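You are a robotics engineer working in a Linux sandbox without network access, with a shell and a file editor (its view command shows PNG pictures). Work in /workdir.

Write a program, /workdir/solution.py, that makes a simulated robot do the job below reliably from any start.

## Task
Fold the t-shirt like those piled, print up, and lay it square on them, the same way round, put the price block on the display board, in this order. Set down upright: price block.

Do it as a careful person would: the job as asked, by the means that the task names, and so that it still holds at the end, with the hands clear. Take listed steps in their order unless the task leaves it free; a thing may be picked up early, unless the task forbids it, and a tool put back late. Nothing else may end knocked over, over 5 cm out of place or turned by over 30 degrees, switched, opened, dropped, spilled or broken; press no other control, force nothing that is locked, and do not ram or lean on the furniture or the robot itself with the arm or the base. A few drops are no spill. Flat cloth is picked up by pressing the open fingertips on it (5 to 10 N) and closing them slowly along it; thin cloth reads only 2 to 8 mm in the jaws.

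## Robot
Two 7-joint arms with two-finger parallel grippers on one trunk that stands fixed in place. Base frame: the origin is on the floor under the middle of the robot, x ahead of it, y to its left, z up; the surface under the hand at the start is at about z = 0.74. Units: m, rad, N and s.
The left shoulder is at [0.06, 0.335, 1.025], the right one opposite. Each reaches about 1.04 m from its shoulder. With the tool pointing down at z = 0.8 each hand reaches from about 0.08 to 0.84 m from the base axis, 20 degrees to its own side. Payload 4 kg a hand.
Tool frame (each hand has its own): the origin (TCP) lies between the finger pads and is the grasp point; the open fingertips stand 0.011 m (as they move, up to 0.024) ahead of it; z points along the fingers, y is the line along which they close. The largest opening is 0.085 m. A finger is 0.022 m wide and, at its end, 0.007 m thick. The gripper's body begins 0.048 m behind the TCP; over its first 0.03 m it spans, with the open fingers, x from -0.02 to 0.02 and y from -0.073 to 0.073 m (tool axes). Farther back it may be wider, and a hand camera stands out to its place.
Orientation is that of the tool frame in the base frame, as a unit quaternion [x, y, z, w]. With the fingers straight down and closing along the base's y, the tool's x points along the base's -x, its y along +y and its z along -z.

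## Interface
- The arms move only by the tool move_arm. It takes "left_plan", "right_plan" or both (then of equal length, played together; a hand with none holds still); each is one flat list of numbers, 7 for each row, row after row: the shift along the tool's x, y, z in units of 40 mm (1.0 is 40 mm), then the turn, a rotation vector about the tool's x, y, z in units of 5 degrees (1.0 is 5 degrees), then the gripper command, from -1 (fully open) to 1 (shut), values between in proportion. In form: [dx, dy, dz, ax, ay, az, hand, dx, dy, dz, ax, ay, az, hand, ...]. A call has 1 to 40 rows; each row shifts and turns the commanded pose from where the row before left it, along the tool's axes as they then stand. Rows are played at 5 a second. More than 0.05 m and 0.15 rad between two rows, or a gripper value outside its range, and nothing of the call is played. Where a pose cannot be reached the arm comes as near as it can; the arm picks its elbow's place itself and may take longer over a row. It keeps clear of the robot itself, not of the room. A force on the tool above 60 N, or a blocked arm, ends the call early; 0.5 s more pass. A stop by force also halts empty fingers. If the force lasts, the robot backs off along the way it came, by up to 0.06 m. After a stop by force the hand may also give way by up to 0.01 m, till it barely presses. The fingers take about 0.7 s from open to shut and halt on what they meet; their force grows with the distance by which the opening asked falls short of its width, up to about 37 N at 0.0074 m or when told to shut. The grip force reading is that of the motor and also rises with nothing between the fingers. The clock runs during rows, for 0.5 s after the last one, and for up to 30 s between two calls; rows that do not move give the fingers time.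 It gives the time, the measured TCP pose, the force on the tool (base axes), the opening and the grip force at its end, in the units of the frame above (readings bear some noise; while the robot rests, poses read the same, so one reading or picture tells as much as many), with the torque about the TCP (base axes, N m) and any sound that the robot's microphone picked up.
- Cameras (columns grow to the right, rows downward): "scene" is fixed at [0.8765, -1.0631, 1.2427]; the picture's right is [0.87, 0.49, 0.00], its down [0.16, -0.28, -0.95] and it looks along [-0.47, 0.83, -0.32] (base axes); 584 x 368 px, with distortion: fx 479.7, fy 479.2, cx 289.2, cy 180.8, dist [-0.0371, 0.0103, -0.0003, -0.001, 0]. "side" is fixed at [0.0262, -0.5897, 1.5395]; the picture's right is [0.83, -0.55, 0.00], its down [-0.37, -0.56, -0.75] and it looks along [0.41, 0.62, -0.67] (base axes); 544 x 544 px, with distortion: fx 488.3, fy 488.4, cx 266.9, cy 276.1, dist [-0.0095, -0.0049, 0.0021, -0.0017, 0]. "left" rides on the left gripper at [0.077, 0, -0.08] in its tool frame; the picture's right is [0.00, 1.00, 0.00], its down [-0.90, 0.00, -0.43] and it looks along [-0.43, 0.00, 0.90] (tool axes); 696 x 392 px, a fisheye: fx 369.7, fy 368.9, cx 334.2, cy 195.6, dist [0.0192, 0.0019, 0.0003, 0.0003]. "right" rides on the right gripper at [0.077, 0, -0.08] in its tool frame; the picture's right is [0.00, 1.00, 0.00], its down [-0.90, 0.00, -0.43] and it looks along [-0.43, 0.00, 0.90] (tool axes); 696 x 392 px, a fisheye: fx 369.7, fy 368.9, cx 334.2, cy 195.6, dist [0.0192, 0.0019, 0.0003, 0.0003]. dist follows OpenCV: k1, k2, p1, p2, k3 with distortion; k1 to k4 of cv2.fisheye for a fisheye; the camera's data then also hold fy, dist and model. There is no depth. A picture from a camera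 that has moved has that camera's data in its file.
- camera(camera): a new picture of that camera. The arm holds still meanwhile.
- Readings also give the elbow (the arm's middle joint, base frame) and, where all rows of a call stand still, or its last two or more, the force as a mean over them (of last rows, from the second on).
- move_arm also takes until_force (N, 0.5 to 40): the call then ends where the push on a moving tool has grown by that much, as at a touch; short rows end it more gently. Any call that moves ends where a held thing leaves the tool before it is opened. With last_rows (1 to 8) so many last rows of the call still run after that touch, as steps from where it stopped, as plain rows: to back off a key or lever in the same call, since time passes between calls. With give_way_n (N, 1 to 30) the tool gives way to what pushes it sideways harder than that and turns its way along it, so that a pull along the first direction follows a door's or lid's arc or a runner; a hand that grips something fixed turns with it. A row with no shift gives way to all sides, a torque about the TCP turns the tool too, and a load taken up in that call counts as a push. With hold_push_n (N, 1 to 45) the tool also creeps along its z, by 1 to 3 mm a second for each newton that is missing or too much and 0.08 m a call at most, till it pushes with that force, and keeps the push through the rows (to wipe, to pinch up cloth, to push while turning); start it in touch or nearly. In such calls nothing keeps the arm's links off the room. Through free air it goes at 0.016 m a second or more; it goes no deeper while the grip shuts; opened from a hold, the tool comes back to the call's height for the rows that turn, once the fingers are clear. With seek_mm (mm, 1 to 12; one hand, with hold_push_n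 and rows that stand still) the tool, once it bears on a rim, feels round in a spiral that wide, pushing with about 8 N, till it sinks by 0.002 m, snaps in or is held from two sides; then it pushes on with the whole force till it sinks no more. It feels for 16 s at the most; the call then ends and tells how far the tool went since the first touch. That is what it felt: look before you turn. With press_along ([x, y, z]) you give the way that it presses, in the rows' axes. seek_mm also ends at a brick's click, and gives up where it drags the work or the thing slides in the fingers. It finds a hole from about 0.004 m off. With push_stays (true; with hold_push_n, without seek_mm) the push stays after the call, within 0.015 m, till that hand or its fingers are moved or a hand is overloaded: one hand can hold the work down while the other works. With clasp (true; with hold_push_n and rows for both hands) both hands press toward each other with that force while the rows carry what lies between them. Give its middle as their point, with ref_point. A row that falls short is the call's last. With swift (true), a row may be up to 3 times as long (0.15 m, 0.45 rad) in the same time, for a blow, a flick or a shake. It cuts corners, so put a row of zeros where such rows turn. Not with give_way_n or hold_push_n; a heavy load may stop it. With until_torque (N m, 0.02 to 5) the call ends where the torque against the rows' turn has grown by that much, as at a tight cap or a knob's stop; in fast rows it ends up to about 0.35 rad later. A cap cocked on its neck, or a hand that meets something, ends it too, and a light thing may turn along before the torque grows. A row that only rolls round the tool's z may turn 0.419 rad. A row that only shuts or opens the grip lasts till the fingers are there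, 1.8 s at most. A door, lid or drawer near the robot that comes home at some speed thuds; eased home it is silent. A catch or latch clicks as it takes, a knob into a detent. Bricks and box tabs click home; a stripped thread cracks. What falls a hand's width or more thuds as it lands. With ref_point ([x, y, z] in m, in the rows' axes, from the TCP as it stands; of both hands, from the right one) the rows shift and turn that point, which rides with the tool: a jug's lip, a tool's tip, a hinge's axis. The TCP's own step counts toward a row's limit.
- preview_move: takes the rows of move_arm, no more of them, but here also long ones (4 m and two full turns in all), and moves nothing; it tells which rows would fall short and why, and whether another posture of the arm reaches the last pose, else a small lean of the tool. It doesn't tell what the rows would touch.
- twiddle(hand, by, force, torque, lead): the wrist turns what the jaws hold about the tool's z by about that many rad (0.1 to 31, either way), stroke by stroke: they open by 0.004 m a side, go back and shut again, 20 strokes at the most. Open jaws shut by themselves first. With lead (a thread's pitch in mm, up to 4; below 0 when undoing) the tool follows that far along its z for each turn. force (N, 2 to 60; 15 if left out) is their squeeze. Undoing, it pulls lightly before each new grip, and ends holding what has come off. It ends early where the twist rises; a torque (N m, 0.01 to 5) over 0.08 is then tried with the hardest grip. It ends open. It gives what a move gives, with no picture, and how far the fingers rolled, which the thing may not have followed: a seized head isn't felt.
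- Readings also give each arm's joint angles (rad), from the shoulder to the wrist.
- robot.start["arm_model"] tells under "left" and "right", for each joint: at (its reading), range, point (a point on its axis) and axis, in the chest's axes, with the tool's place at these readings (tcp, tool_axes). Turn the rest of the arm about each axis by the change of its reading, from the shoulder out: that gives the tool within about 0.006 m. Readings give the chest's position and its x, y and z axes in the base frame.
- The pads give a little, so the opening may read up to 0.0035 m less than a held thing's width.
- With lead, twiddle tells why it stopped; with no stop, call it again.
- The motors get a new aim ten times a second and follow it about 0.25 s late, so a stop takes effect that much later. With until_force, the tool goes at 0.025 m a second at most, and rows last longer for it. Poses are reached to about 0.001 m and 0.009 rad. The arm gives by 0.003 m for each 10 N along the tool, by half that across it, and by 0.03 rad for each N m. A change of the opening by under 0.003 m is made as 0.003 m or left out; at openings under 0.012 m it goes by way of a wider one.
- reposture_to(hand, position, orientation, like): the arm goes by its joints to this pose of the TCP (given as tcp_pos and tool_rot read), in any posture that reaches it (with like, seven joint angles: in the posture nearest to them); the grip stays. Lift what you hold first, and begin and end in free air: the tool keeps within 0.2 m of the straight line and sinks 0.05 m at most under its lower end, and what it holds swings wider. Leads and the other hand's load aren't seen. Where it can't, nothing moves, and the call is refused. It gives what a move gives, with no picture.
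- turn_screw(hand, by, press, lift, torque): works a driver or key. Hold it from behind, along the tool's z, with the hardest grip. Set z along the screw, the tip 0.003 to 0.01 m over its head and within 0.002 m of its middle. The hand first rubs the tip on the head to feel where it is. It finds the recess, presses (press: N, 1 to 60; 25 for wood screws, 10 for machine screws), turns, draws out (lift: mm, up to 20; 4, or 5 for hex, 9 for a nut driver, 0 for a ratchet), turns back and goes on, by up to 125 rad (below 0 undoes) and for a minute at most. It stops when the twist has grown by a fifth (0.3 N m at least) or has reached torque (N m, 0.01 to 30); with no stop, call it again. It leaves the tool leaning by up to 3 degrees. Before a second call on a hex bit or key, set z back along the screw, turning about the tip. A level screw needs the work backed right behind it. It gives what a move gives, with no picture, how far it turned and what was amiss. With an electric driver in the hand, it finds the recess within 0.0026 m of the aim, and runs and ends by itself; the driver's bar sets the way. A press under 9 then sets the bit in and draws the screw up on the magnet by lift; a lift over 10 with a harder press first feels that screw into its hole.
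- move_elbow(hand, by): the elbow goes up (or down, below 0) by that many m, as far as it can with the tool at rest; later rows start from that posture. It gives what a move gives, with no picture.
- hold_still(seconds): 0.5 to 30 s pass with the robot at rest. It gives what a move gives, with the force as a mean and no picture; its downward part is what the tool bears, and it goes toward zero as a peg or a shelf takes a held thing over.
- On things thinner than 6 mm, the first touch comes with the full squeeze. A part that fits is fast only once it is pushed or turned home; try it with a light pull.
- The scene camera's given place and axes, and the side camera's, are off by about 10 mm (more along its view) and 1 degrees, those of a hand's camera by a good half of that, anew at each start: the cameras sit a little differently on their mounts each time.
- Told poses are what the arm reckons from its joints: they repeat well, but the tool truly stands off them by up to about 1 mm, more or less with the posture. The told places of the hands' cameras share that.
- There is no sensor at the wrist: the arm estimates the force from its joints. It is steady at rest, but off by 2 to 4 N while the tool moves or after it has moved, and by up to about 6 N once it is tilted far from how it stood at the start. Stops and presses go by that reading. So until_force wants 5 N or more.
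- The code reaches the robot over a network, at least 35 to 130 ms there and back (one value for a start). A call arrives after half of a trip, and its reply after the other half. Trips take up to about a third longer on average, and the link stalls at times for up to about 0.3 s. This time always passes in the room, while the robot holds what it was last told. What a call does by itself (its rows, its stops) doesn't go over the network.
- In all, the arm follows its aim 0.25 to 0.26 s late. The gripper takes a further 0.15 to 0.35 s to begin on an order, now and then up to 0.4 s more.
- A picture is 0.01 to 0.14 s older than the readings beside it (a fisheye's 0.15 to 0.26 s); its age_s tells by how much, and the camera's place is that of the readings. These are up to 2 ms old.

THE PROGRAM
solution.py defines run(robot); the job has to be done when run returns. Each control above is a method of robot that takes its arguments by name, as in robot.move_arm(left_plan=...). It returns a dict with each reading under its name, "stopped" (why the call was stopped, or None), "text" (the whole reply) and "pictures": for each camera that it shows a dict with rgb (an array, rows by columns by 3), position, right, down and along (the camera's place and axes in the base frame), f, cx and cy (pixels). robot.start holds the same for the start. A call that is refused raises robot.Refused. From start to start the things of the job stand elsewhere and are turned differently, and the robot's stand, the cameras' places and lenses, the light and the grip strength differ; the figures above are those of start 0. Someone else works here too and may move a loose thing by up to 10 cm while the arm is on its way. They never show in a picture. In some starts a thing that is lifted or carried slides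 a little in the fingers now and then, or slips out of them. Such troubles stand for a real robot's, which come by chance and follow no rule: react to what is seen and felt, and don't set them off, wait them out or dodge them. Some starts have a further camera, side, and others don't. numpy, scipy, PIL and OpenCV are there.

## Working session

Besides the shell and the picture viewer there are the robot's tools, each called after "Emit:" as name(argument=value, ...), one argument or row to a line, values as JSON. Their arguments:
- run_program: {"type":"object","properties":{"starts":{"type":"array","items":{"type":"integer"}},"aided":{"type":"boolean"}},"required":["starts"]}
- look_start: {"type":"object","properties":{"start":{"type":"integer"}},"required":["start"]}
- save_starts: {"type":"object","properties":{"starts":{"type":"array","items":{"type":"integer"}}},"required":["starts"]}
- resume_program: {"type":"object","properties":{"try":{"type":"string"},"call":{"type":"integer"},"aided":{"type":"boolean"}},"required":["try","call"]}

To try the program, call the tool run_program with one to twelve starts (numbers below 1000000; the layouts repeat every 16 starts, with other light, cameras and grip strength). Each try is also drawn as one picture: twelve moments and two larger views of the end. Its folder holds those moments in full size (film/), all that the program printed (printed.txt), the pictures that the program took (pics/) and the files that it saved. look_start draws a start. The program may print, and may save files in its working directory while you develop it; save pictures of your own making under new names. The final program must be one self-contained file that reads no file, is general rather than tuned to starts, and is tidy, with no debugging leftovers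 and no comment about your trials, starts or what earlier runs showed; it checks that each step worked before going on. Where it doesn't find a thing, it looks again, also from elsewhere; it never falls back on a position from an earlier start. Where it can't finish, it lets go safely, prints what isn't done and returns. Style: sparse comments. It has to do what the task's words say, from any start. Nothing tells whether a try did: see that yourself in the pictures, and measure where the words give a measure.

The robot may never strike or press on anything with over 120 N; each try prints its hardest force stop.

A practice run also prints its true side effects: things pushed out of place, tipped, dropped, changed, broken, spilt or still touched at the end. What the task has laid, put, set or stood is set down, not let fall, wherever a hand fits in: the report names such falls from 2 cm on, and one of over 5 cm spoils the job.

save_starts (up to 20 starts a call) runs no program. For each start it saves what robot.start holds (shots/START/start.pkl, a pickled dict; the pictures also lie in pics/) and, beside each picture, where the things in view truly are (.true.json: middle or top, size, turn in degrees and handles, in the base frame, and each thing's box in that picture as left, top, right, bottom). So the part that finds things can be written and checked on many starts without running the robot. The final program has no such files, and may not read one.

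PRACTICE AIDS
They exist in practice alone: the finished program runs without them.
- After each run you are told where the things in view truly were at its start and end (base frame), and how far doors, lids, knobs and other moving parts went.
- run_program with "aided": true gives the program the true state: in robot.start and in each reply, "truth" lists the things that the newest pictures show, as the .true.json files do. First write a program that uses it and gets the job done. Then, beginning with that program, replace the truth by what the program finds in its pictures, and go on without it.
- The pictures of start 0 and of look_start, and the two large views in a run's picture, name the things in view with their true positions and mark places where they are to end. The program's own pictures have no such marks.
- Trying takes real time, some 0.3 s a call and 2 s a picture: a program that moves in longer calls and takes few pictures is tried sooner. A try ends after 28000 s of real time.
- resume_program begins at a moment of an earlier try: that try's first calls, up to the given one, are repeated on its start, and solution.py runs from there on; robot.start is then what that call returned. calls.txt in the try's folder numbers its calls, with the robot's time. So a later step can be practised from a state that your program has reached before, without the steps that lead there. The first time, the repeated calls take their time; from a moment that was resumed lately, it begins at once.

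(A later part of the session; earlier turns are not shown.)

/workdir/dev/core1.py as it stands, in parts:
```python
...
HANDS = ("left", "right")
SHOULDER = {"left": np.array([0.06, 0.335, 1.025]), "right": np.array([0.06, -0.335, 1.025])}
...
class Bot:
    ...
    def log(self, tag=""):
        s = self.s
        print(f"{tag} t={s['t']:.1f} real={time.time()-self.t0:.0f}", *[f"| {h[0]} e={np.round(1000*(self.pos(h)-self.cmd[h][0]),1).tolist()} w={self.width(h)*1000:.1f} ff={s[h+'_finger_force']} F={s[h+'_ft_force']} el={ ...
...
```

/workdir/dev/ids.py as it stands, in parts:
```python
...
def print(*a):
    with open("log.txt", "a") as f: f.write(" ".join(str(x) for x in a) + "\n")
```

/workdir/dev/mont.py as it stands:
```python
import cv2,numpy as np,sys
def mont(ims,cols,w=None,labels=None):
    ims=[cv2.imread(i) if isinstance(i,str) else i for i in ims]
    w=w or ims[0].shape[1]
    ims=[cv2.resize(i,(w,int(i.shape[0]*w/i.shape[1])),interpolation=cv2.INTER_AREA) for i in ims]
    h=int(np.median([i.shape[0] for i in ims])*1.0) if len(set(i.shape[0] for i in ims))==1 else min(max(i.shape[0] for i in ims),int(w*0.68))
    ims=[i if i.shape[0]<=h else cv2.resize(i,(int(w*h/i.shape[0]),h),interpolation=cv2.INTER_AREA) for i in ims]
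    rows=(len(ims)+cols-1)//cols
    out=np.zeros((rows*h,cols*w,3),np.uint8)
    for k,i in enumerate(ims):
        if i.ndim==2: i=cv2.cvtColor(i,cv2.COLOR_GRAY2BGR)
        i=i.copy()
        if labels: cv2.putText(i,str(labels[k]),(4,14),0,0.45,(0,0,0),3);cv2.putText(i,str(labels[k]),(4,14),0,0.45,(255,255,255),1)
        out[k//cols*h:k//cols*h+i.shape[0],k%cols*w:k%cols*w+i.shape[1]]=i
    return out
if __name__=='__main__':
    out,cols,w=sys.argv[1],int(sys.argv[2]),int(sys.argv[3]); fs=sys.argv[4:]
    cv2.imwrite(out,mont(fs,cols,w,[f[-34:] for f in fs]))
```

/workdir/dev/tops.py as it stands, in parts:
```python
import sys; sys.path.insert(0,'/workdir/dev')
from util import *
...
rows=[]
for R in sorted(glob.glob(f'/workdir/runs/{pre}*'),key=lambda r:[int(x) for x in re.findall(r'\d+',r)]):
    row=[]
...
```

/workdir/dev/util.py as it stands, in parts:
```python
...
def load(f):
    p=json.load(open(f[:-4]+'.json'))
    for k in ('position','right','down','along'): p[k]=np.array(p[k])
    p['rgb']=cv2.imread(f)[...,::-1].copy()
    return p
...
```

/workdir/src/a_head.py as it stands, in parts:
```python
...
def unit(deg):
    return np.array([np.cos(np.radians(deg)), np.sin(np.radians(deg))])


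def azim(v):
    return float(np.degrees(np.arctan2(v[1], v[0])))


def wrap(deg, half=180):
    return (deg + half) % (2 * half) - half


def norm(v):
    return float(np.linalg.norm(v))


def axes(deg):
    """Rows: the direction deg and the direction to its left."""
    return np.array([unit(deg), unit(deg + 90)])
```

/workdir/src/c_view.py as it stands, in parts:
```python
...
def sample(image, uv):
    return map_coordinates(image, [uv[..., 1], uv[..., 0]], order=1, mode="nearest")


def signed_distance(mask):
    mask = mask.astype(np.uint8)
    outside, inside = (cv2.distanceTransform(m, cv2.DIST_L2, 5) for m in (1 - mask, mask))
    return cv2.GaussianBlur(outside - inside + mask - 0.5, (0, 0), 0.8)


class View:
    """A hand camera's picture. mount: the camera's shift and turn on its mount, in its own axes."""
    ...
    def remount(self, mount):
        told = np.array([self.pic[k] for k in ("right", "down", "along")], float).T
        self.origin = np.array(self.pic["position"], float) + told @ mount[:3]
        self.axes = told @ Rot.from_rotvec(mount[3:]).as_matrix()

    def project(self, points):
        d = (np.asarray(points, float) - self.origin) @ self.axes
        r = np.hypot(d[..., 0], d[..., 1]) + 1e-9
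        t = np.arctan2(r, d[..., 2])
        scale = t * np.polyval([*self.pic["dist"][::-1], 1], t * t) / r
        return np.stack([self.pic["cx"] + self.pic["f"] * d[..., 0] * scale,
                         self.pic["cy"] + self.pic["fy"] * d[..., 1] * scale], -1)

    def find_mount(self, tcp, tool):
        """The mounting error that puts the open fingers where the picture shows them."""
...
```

View /tmp/m1.jpg

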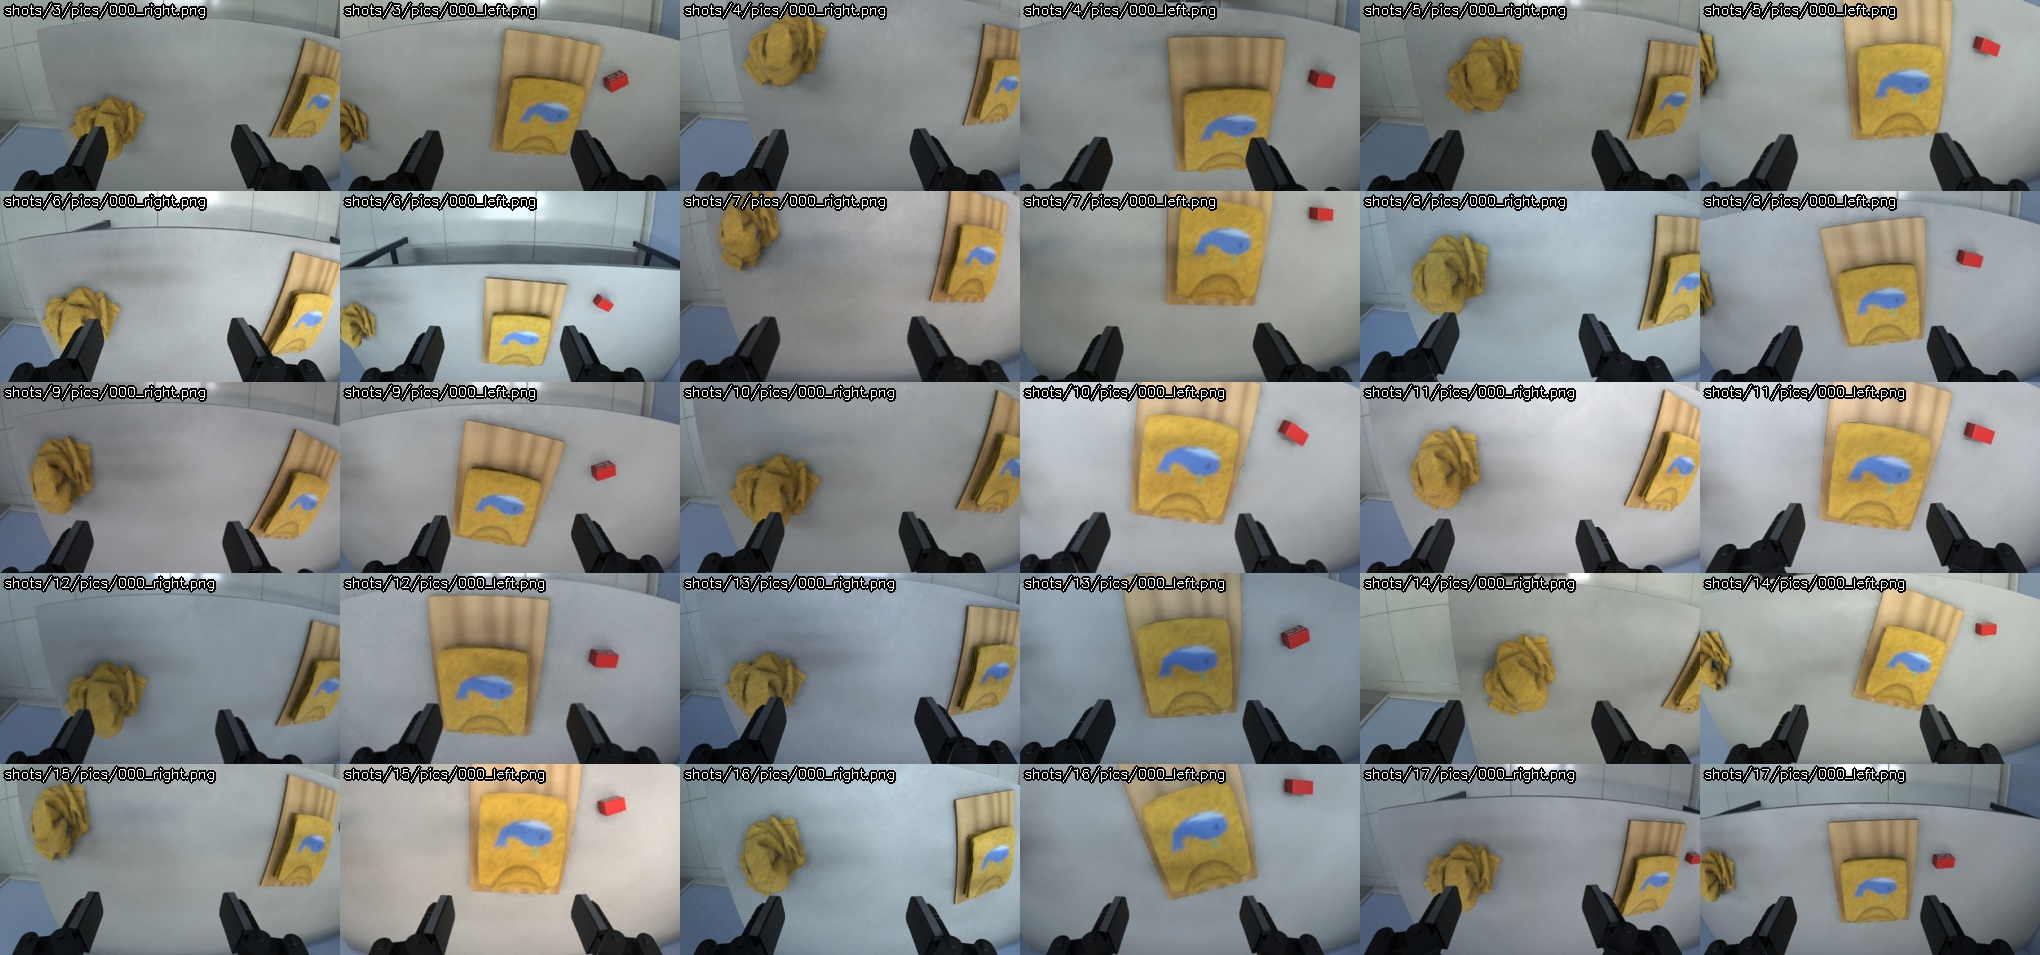

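```bash
cd /workdir; cat > src/b_arm.py <<'E'
# ---------------------------------------------------------------- hand poses
# A pose is [x, y, height, lean x, lean y, spin, opening]: the middle between the fingertips, the height of their
# lowest corner over the table, the way the fingers point off the vertical (degrees), the side that the camera
# is on (degrees), and the opening.

def pose(xy, z, lean=(0, 0), spin=0, opening=0):
    return np.array([xy[0], xy[1], z, lean[0], lean[1], spin, opening], float)


def alter(s, xy=None, z=None, lean=None, spin=None, opening=None, by=(0, 0), up=0):
    old = (s[:2], s[2], s[3:5], s[5], s[6])
    s = pose(*(o if n is None else n for o, n in zip(old, (xy, z, lean, spin, opening))))
    s[:3] += [by[0], by[1], up]
    return s


def tool_axes(lean, spin):
    turn = Rot.from_rotvec([lean[1], -lean[0], 0], degrees=True) * Rot.from_euler("z", spin, degrees=True)
    return turn.as_matrix() * [1, -1, -1]


def tip_offset(tool, opening):
    """From the TCP to the point that a pose gives."""
    ahead = 0.024 - 0.057 * (1 - np.sqrt(1 - ((opening / 2 - 0.005) / 0.057) ** 2))
    drop = abs(tool[2, 0]) * 0.011 + abs(tool[2, 1]) * (opening / 2 + 0.007)
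    return tool[:, 2] * ahead - [0, 0, drop + TABLE]


def tcp_of(s):
    tool = tool_axes(s[3:5], s[5])
    return s[:3] - tip_offset(tool, s[6]), tool


def strain(hand, s):
    """How far the arm is overstretched, and how far it is cramped (in reach: both 0 or less)."""
    tcp, tool = tcp_of(s)
    wrist = tcp - 0.31 * tool[:, 2] - SHOULDER[hand]
    span = norm(wrist)
    out = wrist / span
    up = np.array([0, 0, 1.0]) - out[2] * out
    dip = np.arccos(np.clip((span ** 2 + 0.3143 ** 2 - 0.4208 ** 2) / (2 * span * 0.3143), -1, 1))
    forearm = np.cos(dip) * out - np.sin(dip) * up / norm(up)
    bend = np.arccos(np.clip(forearm @ tool[:, 2], -1, 1)) if span > 0.4 else 0
    return max(span - 0.705, 0.2 * (bend - 1.88)), 0.285 - span


def fit(hand, s):
    """The pose, leant outward or inward just as far as the arm's reach asks."""
    far, cramped = strain(hand, s)
    if max(far, cramped) <= 0:
        return s
    which, sign = (0, 1) if far > 0 else (1, -1)
    out = sign * unit(azim(s[:2] - SHOULDER[hand][:2]))
    low, high = 0, max(80 - s[3:5] @ out, 0)
    for _ in range(9):
        middle = (low + high) / 2
        if strain(hand, alter(s, lean=s[3:5] + middle * out))[which] > 0:
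            low = middle
        else:
            high = middle
    return alter(s, lean=s[3:5] + high * out)


def level_pose(hand, xy, z, closing, opening, lean=(0, 0), spin_near=None):
    """The pose in reach, with both fingertips level, that is nearest to the closing line and the lean asked."""
    near = azim(xy - SHOULDER[hand][:2]) if spin_near is None else spin_near
    spin = near + wrap(closing + 90 - near, 90)
    pitch = np.dot(lean, unit(spin))
    options = sorted(((t, p) for t in range(-60, 61, 6) for p in range(-60, 61, 3)),
                     key=lambda o: o[0] ** 2 + 0.5 * (o[1] - pitch) ** 2)
    for turn, p in options:
        s = pose(xy, z, p * unit(spin + turn), spin + turn, opening)
        if max(strain(hand, s)) <= 0:
            return s
    return fit(hand, pose(xy, z, lean, spin, opening))


class Trouble(Exception):
    """A step did not work."""


class Arms:
    def __init__(self, robot):
        self.robot = robot
        self.reading = robot.start
        self.aim, self.at = {}, {}
        for h in HANDS:
            self.take_stock(h, min(self.width(h), OPEN))

    def tcp(self, hand):
        return np.array(self.reading[hand + "_tcp_pos"], float), Rot.from_quat(self.reading[hand + "_tool_rot"]).as_matrix()

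    def width(self, hand):
        return self.reading[hand + "_gripper_width"]

    def force(self, hand):
        return np.array(self.reading[hand + "_ft_force"], float)

    def take_stock(self, hand, opening):
        tcp, tool = self.aim[hand] = self.tcp(hand)
        lean = np.degrees(np.arccos(np.clip(-tool[2, 2], -1, 1))) * unit(azim(tool[:, 2]))
        spin = azim((tool_axes(lean, 0) * [1, -1, -1]).T @ tool[:, 0])
        near = azim(tcp - SHOULDER[hand]) - SIDE[hand] * np.degrees(self.reading[hand + "_joint angles"][6])
        if hand in self.at:
            near = self.at[hand][5]
        tip = tcp + tip_offset(tool, opening)
        self.at[hand] = pose(tip, tip[2], lean, near + wrap(spin - near), opening)

    def play(self, tracks, **options):
        """Plays one pose a row for each hand. False if the robot stopped or fell short."""
        for first in range(0, len(next(iter(tracks.values()))), 40):
            plans = {}
            for h, track in tracks.items():
                rows = []
                for s in track[first:first + 40]:
                    (p, tool), (q, turned) = self.aim[h], tcp_of(s)
                    turn = Rot.from_matrix(tool.T @ turned).as_rotvec(degrees=True)
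                    rows += [*(tool.T @ (q - p) / 0.04), *(turn / 5), np.clip(1 - 2 * s[6] / OPEN, -1, 1)]
                    self.aim[h], self.at[h] = (q, turned), s
                plans[h + "_plan"] = [float(v) for v in rows]
            self.reading = self.robot.move_arm(**plans, **options)
            cut_short = self.reading["stopped"] or "out of reach" in self.reading["text"]
            off = [h for h in tracks if cut_short or norm(self.tcp(h)[0] - self.aim[h][0]) > 0.015]
            for h in off:
                self.take_stock(h, self.at[h][6])
            if off:
                return False
        return True

    def go(self, ways, step=0.045, **options):
        """ways: for each hand its poses in turn. step: metres a row, for all legs or for each."""
        limit = 2.4 if options.get("swift") else 0.98
        tracks = {h: [self.at[h]] for h in ways}
        for k in range(max(len(way) for way in ways.values())):
            stride = np.atleast_1d(step)[min(k, np.size(step) - 1)]
            ends = {h: (tracks[h][-1], fit(h, way[min(k, len(way) - 1)])) for h, way in ways.items()}
            n = max(int(max(norm(b[:3] - a[:3]) / stride, norm(b[3:6] - a[3:6]) / (8 * limit))) + 1 for a, b in ends.values())
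            for n in range(n, n + 40):
                legs = {h: [a] + [fit(h, a + (b - a) * i / n) for i in range(1, n + 1)] for h, (a, b) in ends.items()}
                frames = [[tcp_of(s) for s in leg] for leg in legs.values()]
                if all(norm(p - q) < 0.05 * limit and Rot.from_matrix(a.T @ b).magnitude() < 0.15 * limit
                       for leg in frames for (p, a), (q, b) in zip(leg, leg[1:])):
                    break
            for h in ways:
                tracks[h] += legs[h][1:]
        return self.play({h: track[1:] for h, track in tracks.items()}, **options)

    def hurry(self, ways):
        return self.go(ways, 0.08, swift=True)


E
python3 - <<'E'
s=open('/workdir/src/c_view.py').read()
s=s.rstrip('\n')+'''

    def colours(self):
        """The picture with the table made grey, at brightness 1."""
        rgb = self.rgb.astype(np.float32)
        flat = rgb[::3, ::3].reshape(-1, 3)
        grey = flat[(flat.min(1) > 0.68 * flat.max(1)) & (flat.max(1) > 60)]
        return rgb / (np.median(grey, 0) if len(grey) > 200 else np.float32(128))


class Map:
    """A picture laid out on the level plane at a height over the table. Rows run along x, columns along y."""

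    def __init__(self, view, middle, reach, height, cell=0.0015):
        self.view, self.cell, self.height = view, cell, height
        self.corner = np.asarray(middle, float) - reach
        steps = np.arange(0, 2 * reach, cell)
        self.xy = self.corner + np.stack(np.meshgrid(steps, steps, indexing="ij"), -1)
        uv = view.project(np.dstack([self.xy, np.full(self.xy.shape[:2], TABLE + height)])).astype(np.float32)
        self.rgb = cv2.remap(view.colours(), uv[..., 0], uv[..., 1], cv2.INTER_LINEAR)
        r, g, b = cv2.split(cv2.GaussianBlur(self.rgb, (0, 0), 0.001 / cell) + 0.01)
        self.warmth = 1 - b / np.minimum(r, 1.25 * g)
        self.red = self.tidy((g < 0.45 * r) & (r > 0.3))
        self.print = self.tidy((b > 1.35 * r) & (b > 0.5))
        self.cloth = self.tidy((self.warmth > 0.42) & (r > 0.15) & (g > 0.5 * r))
        self.hidden = self.grow(self.tidy((np.maximum(r, b) < 0.4) & ~self.cloth, 0.008), 0.008)

    def disc(self, size):
        n = 2 * int(round(size / self.cell / 2)) + 1
        return cv2.getStructuringElement(cv2.MORPH_ELLIPSE, (n, n))

    def tidy(self, mask, size=0.003):
        return cv2.morphologyEx(mask.astype(np.uint8), cv2.MORPH_OPEN, self.disc(size)) > 0

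    def grow(self, mask, by):
        return cv2.dilate(mask.astype(np.uint8), self.disc(2 * by)) > 0

    def read(self, layer, points):
        return sample(layer.astype(np.float32, copy=False), ((points - self.corner) / self.cell)[..., ::-1])

    def seams(self):
        """How much darker than its surroundings the cloth is."""
        light = self.rgb[..., 0] + self.rgb[..., 1] + 0.01
        fine, coarse = (cv2.GaussianBlur(light, (0, 0), s / self.cell) for s in (0.001, 0.004))
        return np.clip(1 - fine / coarse, 0, 0.12) * self.cloth * ~self.hidden

    def patches(self, mask, least):
        """The mask's patches of at least that area, largest first."""
        contours = cv2.findContours(mask.astype(np.uint8), cv2.RETR_EXTERNAL, cv2.CHAIN_APPROX_NONE)[0]
        contours = sorted(contours, key=cv2.contourArea, reverse=True)
        return [Patch(self, c) for c in contours if cv2.contourArea(c) * self.cell ** 2 > least]


class Patch:
    def __init__(self, chart, contour):
        self.map = chart
        self.mask = cv2.drawContours(np.zeros(chart.xy.shape[:2], np.uint8), [contour], 0, 1, -1) > 0
        self.outline = chart.corner + contour[:, 0, ::-1] * chart.cell
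        self.area = self.mask.sum() * chart.cell ** 2
        self.middle = chart.xy[self.mask].mean(0)
        self.distance = signed_distance(self.mask) * chart.cell
        self.unseen = float(np.mean(chart.read(chart.hidden, self.outline)))

    def beyond(self, points):
        """How far points lie outside of the patch."""
        return self.map.read(self.distance, points)

    def match(self, model, guess):
        """The frame that lays the model's points on the outline, and the share of them that then lie on it."""
        def misfit(x):
            points = Frame(x[:2], x[2]).world(model)
            return self.beyond(points) * (1 - self.map.read(self.map.hidden, points))

        x = [*guess.origin, guess.angle]
        for scale in (0.015, 0.004):
            x = least_squares(misfit, x, x_scale=[0.01, 0.01, 3], loss="cauchy", f_scale=scale, method="trf",
                              jac=lambda x: slopes(misfit, x, (0.001, 0.001, 0.3))).x
        return Frame(x[:2], x[2]), float(np.mean(abs(misfit(x)) < 0.008))


def slopes(function, x, steps):
    return np.stack([(function(x + d) - function(x - d)) / (2 * d.sum()) for d in np.diag(steps)], 1)


class Frame:
    """A place and a direction on the table. Its own points are (along, to the left)."""

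    def __init__(self, origin, angle):
        self.origin, self.angle = np.array(origin, float), float(angle)
        self.ahead, self.left = axes(angle)

    def world(self, points):
        return self.origin + np.asarray(points, float) @ axes(self.angle)

    def own(self, points):
        return (np.asarray(points, float) - self.origin) @ axes(self.angle).T


def both_sides(*lines, spacing=0.006):
    """Points along the lines and along their mirror images."""
    points = np.concatenate([np.linspace(a, b, int(norm(np.subtract(b, a)) / spacing) + 2)[:-1]
                             for line in lines for a, b in zip(line, line[1:])])
    return np.concatenate([points, points * [1, -1]])


def farthest(points, direction):
    reach = points @ direction
    return points[reach > reach.max() - 0.002].mean(0)


def match_seams(chart, model, angles):
    """The frame that lays the model's points on dark lines, and how dark they are."""
    seams = chart.seams().astype(np.float32)
    wide = cv2.GaussianBlur(seams, (0, 0), 0.002 / chart.cell)
    half = int(np.linalg.norm(model, axis=1).max() / chart.cell) + 2
    best = (-1, None)
    for angle in angles:
        kernel = np.zeros((2 * half + 1, 2 * half + 1), np.float32)
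        cells = np.round(model @ axes(angle) / chart.cell).astype(int) + half
        np.add.at(kernel, tuple(cells.T), 1 / len(model))
        score = cv2.filter2D(wide, -1, kernel, borderType=cv2.BORDER_CONSTANT)
        at = np.unravel_index(score.argmax(), score.shape)
        if score[at] > best[0]:
            best = score[at], np.array([*chart.xy[at], angle])
    scale = np.array([0.002, 0.002, 1])
    found = minimize(lambda d: -chart.read(wide, Frame((best[1] + d * scale)[:2], best[1][2] + d[2]).world(model)).mean(),
                     np.zeros(3), method="Nelder-Mead", options={"initial_simplex": np.eye(4, 3), "xatol": 0.1})
    x = best[1] + found.x * scale
    return Frame(x[:2], x[2]), -found.fun


'''
open('/workdir/src/c_view.py','w').write(s)
E
cat > src/d_shapes.py <<'E'
# ---------------------------------------------------------------- the things
# The shirt's cut, from the back of the neck: (toward the hem, to the side).
LENGTH, HALF_BODY = 0.42, 0.158
NECK, ARMHOLE = (-0.002, 0.063), (0.033, 0.138)
BODY = both_sides([(-0.002, 0), (-0.008, 0.05), NECK, ARMHOLE], [(0.2, HALF_BODY), (LENGTH, HALF_BODY), (LENGTH, 0)])
COLLAR = both_sides([(0.06 * np.cos(t), 0.062 * np.sin(t)) for t in np.linspace(0, np.pi / 2, 12)])
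YOKE = np.concatenate([COLLAR, both_sides([NECK, ARMHOLE, (0.06, 0.133), (0.08, 0.134)])])

BOARD_SIZE, BOARD_TOP = np.array([0.34, 0.23]), 0.012
PILE_SIZE, PILE_TOP = np.array([0.229, 0.189]), 0.053


def rectangle(size):
    a, b = np.array(size) / 2
    return both_sides([(-a, 0), (-a, b), (a, b), (a, 0)])


E
cat > dev/lib.py <<'E'
import sys,json,pickle,glob,re,os
sys.path.insert(0,'/workdir/dev')
from mont import mont
for _f in ('a_head','b_arm','c_view','d_shapes'): exec(open(f'/workdir/src/{_f}.py').read())
def loadpic(f):
    p=json.load(open(f[:-4]+'.json')); p['rgb']=cv2.imread(f)[...,::-1].copy(); return p
_M={}
def view(f):
    d=os.path.dirname(f); h='left' if 'left' in f else 'right'
    if (d,h) not in _M:
        cf=f'{d}/mount_{h}.npy'
        if not os.path.exists(cf):
            p=loadpic(f'{d}/000_{h}.png'); A=np.array([p[k] for k in ('right','down','along')]).T
            R=A@np.array([[0,1,0],[-0.9028,0,-0.4301],[-0.4301,0,0.9028]])
            np.save(cf,View(p).find_mount(np.array(p['position'])-R@[0.077,0,-0.08],R))
        _M[d,h]=np.load(cf)
    return View(loadpic(f),_M[d,h])
def draw(m,pts=(),label='',cols=((0,0,255),(255,0,0),(0,255,0),(255,0,255))):
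    im=np.ascontiguousarray(np.clip(m.rgb[...,::-1]*150,0,255).astype(np.uint8))
    for P,c in zip(pts,cols):
        for p in np.atleast_2d(P): cv2.circle(im,tuple(int(round(a)) for a in ((p-m.corner)/m.cell)[::-1]),1 if len(np.atleast_2d(P))>8 else 3,c,-1)
    im=np.ascontiguousarray(im[::-1,::-1]); cv2.putText(im,label,(2,12),0,0.42,(255,255,255),1); return im
def runs(pre): return sorted(glob.glob(f'/workdir/runs/{pre}*'),key=lambda r:[int(x) for x in re.findall(r'\d+',r)])
E
cat > /tmp/a.py <<'E'
exec(open('/workdir/dev/lib.py').read())
import time
ims=[]
for R in runs('006'):
    fs=[f for f in sorted(glob.glob(R+'/pics/*right.png')) if '/000_' not in f]
    l=[l for l in open(R+'/log.txt') if 'truth' in l][1]
    n=np.array([float(x) for x in re.findall(r'-?\d+\.?\d*',l)][12:14])
    v=view(fs[1]); t=time.time(); m=Map(v,v.origin[:2],0.3,0.009)
    F,sc=match_seams(m,YOKE,range(150,211,3))
    print(R[-8:],np.round((F.origin-n)*1000,1),round(F.angle,1),round(sc,3),round(time.time()-t,2))
    ims.append(draw(m,[F.world(YOKE)[::2]],R[-8:]))
cv2.imwrite('/tmp/m1.jpg',mont(ims,6,330))
E
python3 /tmp/a.py
```

```text
6_start0 [-5.  20.8] 177.4 0.032 0.19
6_start1 [-2.7 -1.9] 177.1 0.034 0.2
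6_start4 [-0.2  5.2] 179.1 0.039 0.2
6_start6 [-3.1 24.7] 173.5 0.031 0.2
6_start7 [-1.8 13. ] 182.6 0.024 0.2
6_start8 [1.5 0.1] 169.3 0.027 0.2
6_start9 [-6.3 10.1] 179.1 0.038 0.19
_start13 [-2.2 13.9] 179.8 0.044 0.19
_start14 [1.4 7.5] 177.4 0.037 0.19
_start15 [-5.1  9.9] 178.2 0.038 0.19
_start16 [ 3.3 -0.7] 163.5 0.04 0.21
_start17 [ 3.7 -1.3] 177.0 0.032 0.2
```

View /tmp/m1.jpg

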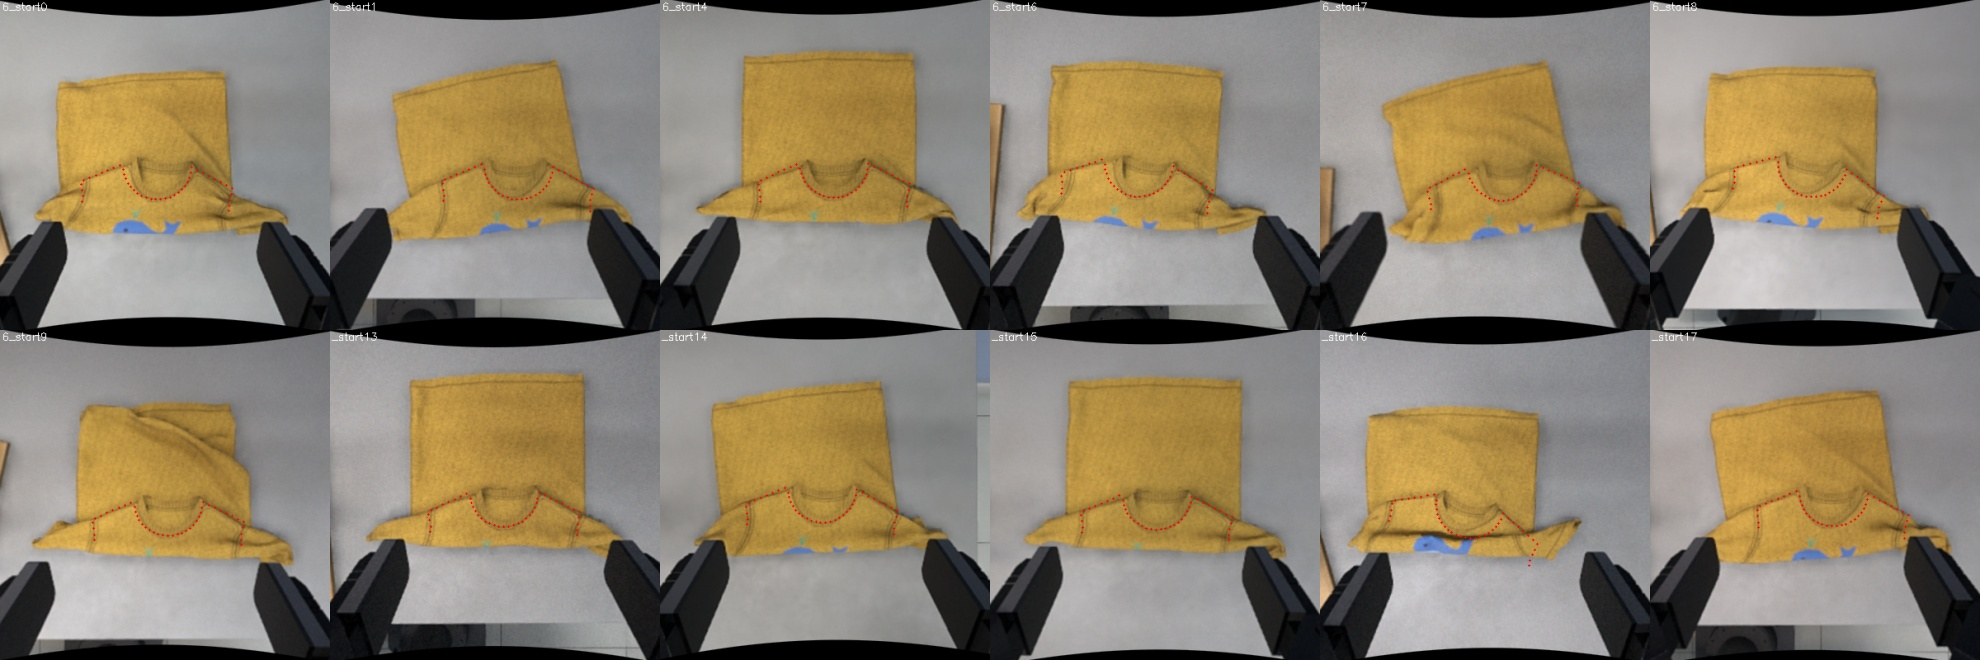

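```bash
cd /workdir; cat > /tmp/a.py <<'E'
exec(open('/workdir/dev/lib.py').read())
for s in range(20):
    T={}
    for f in glob.glob(f'/workdir/shots/{s}/pics/*.true.json'):
        for t in json.load(open(f))['things']:
            if 'centre' in t: T[t['name']]=t
    if 'display board' not in T: continue
    B=T['display board']; F=Frame(B['centre'][:2],B['yaw']+90); o=[]
    for h in HANDS:
        v=view(f'/workdir/shots/{s}/pics/000_{h}.png')
        m=Map(v,F.origin,0.25,0.012); q=F.own(m.xy); k=(abs(q[...,0]+0.13)<0.03)&(abs(q[...,1])<0.1)&~m.hidden
        m2=Map(v,F.origin,0.25,0.053); k2=(abs(q[...,0]-0.034)<0.09)&(abs(q[...,1])<0.08)&~m2.hidden&~m2.grow(m2.print,0.02)
        o+=[np.round(np.percentile(a.warmth[b],[2,50,98]),2).tolist() if b.sum()>20 else None for a,b in ((m,k),(m2,k2))]
    print(s,o)
E
python3 /tmp/a.py
```

```text
0 [[0.29, 0.32, 0.36], [0.55, 0.63, 0.65], [0.37, 0.4, 0.46], [0.5, 0.57, 0.61]]
1 [[0.31, 0.35, 0.41], [0.54, 0.63, 0.66], [0.39, 0.41, 0.47], [0.5, 0.57, 0.61]]
2 [[0.35, 0.39, 0.44], [0.33, 0.63, 0.66], [0.4, 0.43, 0.47], [0.07, 0.58, 0.62]]
3 [[0.34, 0.39, 0.46], [0.41, 0.63, 0.66], [0.39, 0.43, 0.48], [0.33, 0.59, 0.63]]
4 [[0.36, 0.4, 0.45], [0.5, 0.62, 0.66], [0.41, 0.44, 0.47], [0.55, 0.61, 0.64]]
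5 [[0.3, 0.33, 0.4], [0.56, 0.63, 0.65], [0.38, 0.42, 0.48], [0.53, 0.6, 0.64]]
7 [[0.36, 0.37, 0.42], [0.53, 0.64, 0.66], [0.38, 0.42, 0.46], [0.58, 0.62, 0.64]]
8 [[0.3, 0.33, 0.38], [0.57, 0.62, 0.65], [0.36, 0.4, 0.46], [0.37, 0.58, 0.62]]
9 [[0.34, 0.38, 0.45], [0.46, 0.62, 0.65], [0.4, 0.44, 0.48], [0.2, 0.59, 0.62]]
10 [[0.29, 0.32, 0.38], [0.53, 0.62, 0.64], [0.41, 0.43, 0.47], [0.25, 0.59, 0.63]]
11 [[0.27, 0.31, 0.38], [0.54, 0.62, 0.65], [0.37, 0.4, 0.46], [0.25, 0.59, 0.62]]
12 [[0.33, 0.37, 0.41], [0.38, 0.62, 0.65], [0.4, 0.43, 0.46], [0.48, 0.57, 0.61]]
13 [[0.28, 0.32, 0.35], [0.57, 0.63, 0.65], [0.39, 0.42, 0.47], [0.03, 0.58, 0.62]]
14 [[0.32, 0.38, 0.45], [0.57, 0.64, 0.65], None, [0.45, 0.56, 0.6]]
15 [[0.29, 0.32, 0.38], [0.56, 0.64, 0.66], [0.38, 0.41, 0.47], [0.17, 0.61, 0.64]]
16 [[0.29, 0.32, 0.34], [0.55, 0.63, 0.64], [0.37, 0.4, 0.46], [0.08, 0.57, 0.6]]
17 [[0.36, 0.4, 0.43], [0.53, 0.62, 0.65], [0.41, 0.44, 0.47], [0.07, 0.58, 0.62]]
18 [[0.34, 0.38, 0.42], [0.48, 0.62, 0.65], [0.41, 0.44, 0.47], [0.53, 0.59, 0.63]]
19 [[0.33, 0.37, 0.44], [0.45, 0.62, 0.64], [0.38, 0.42, 0.47], [0.52, 0.59, 0.62]]
```

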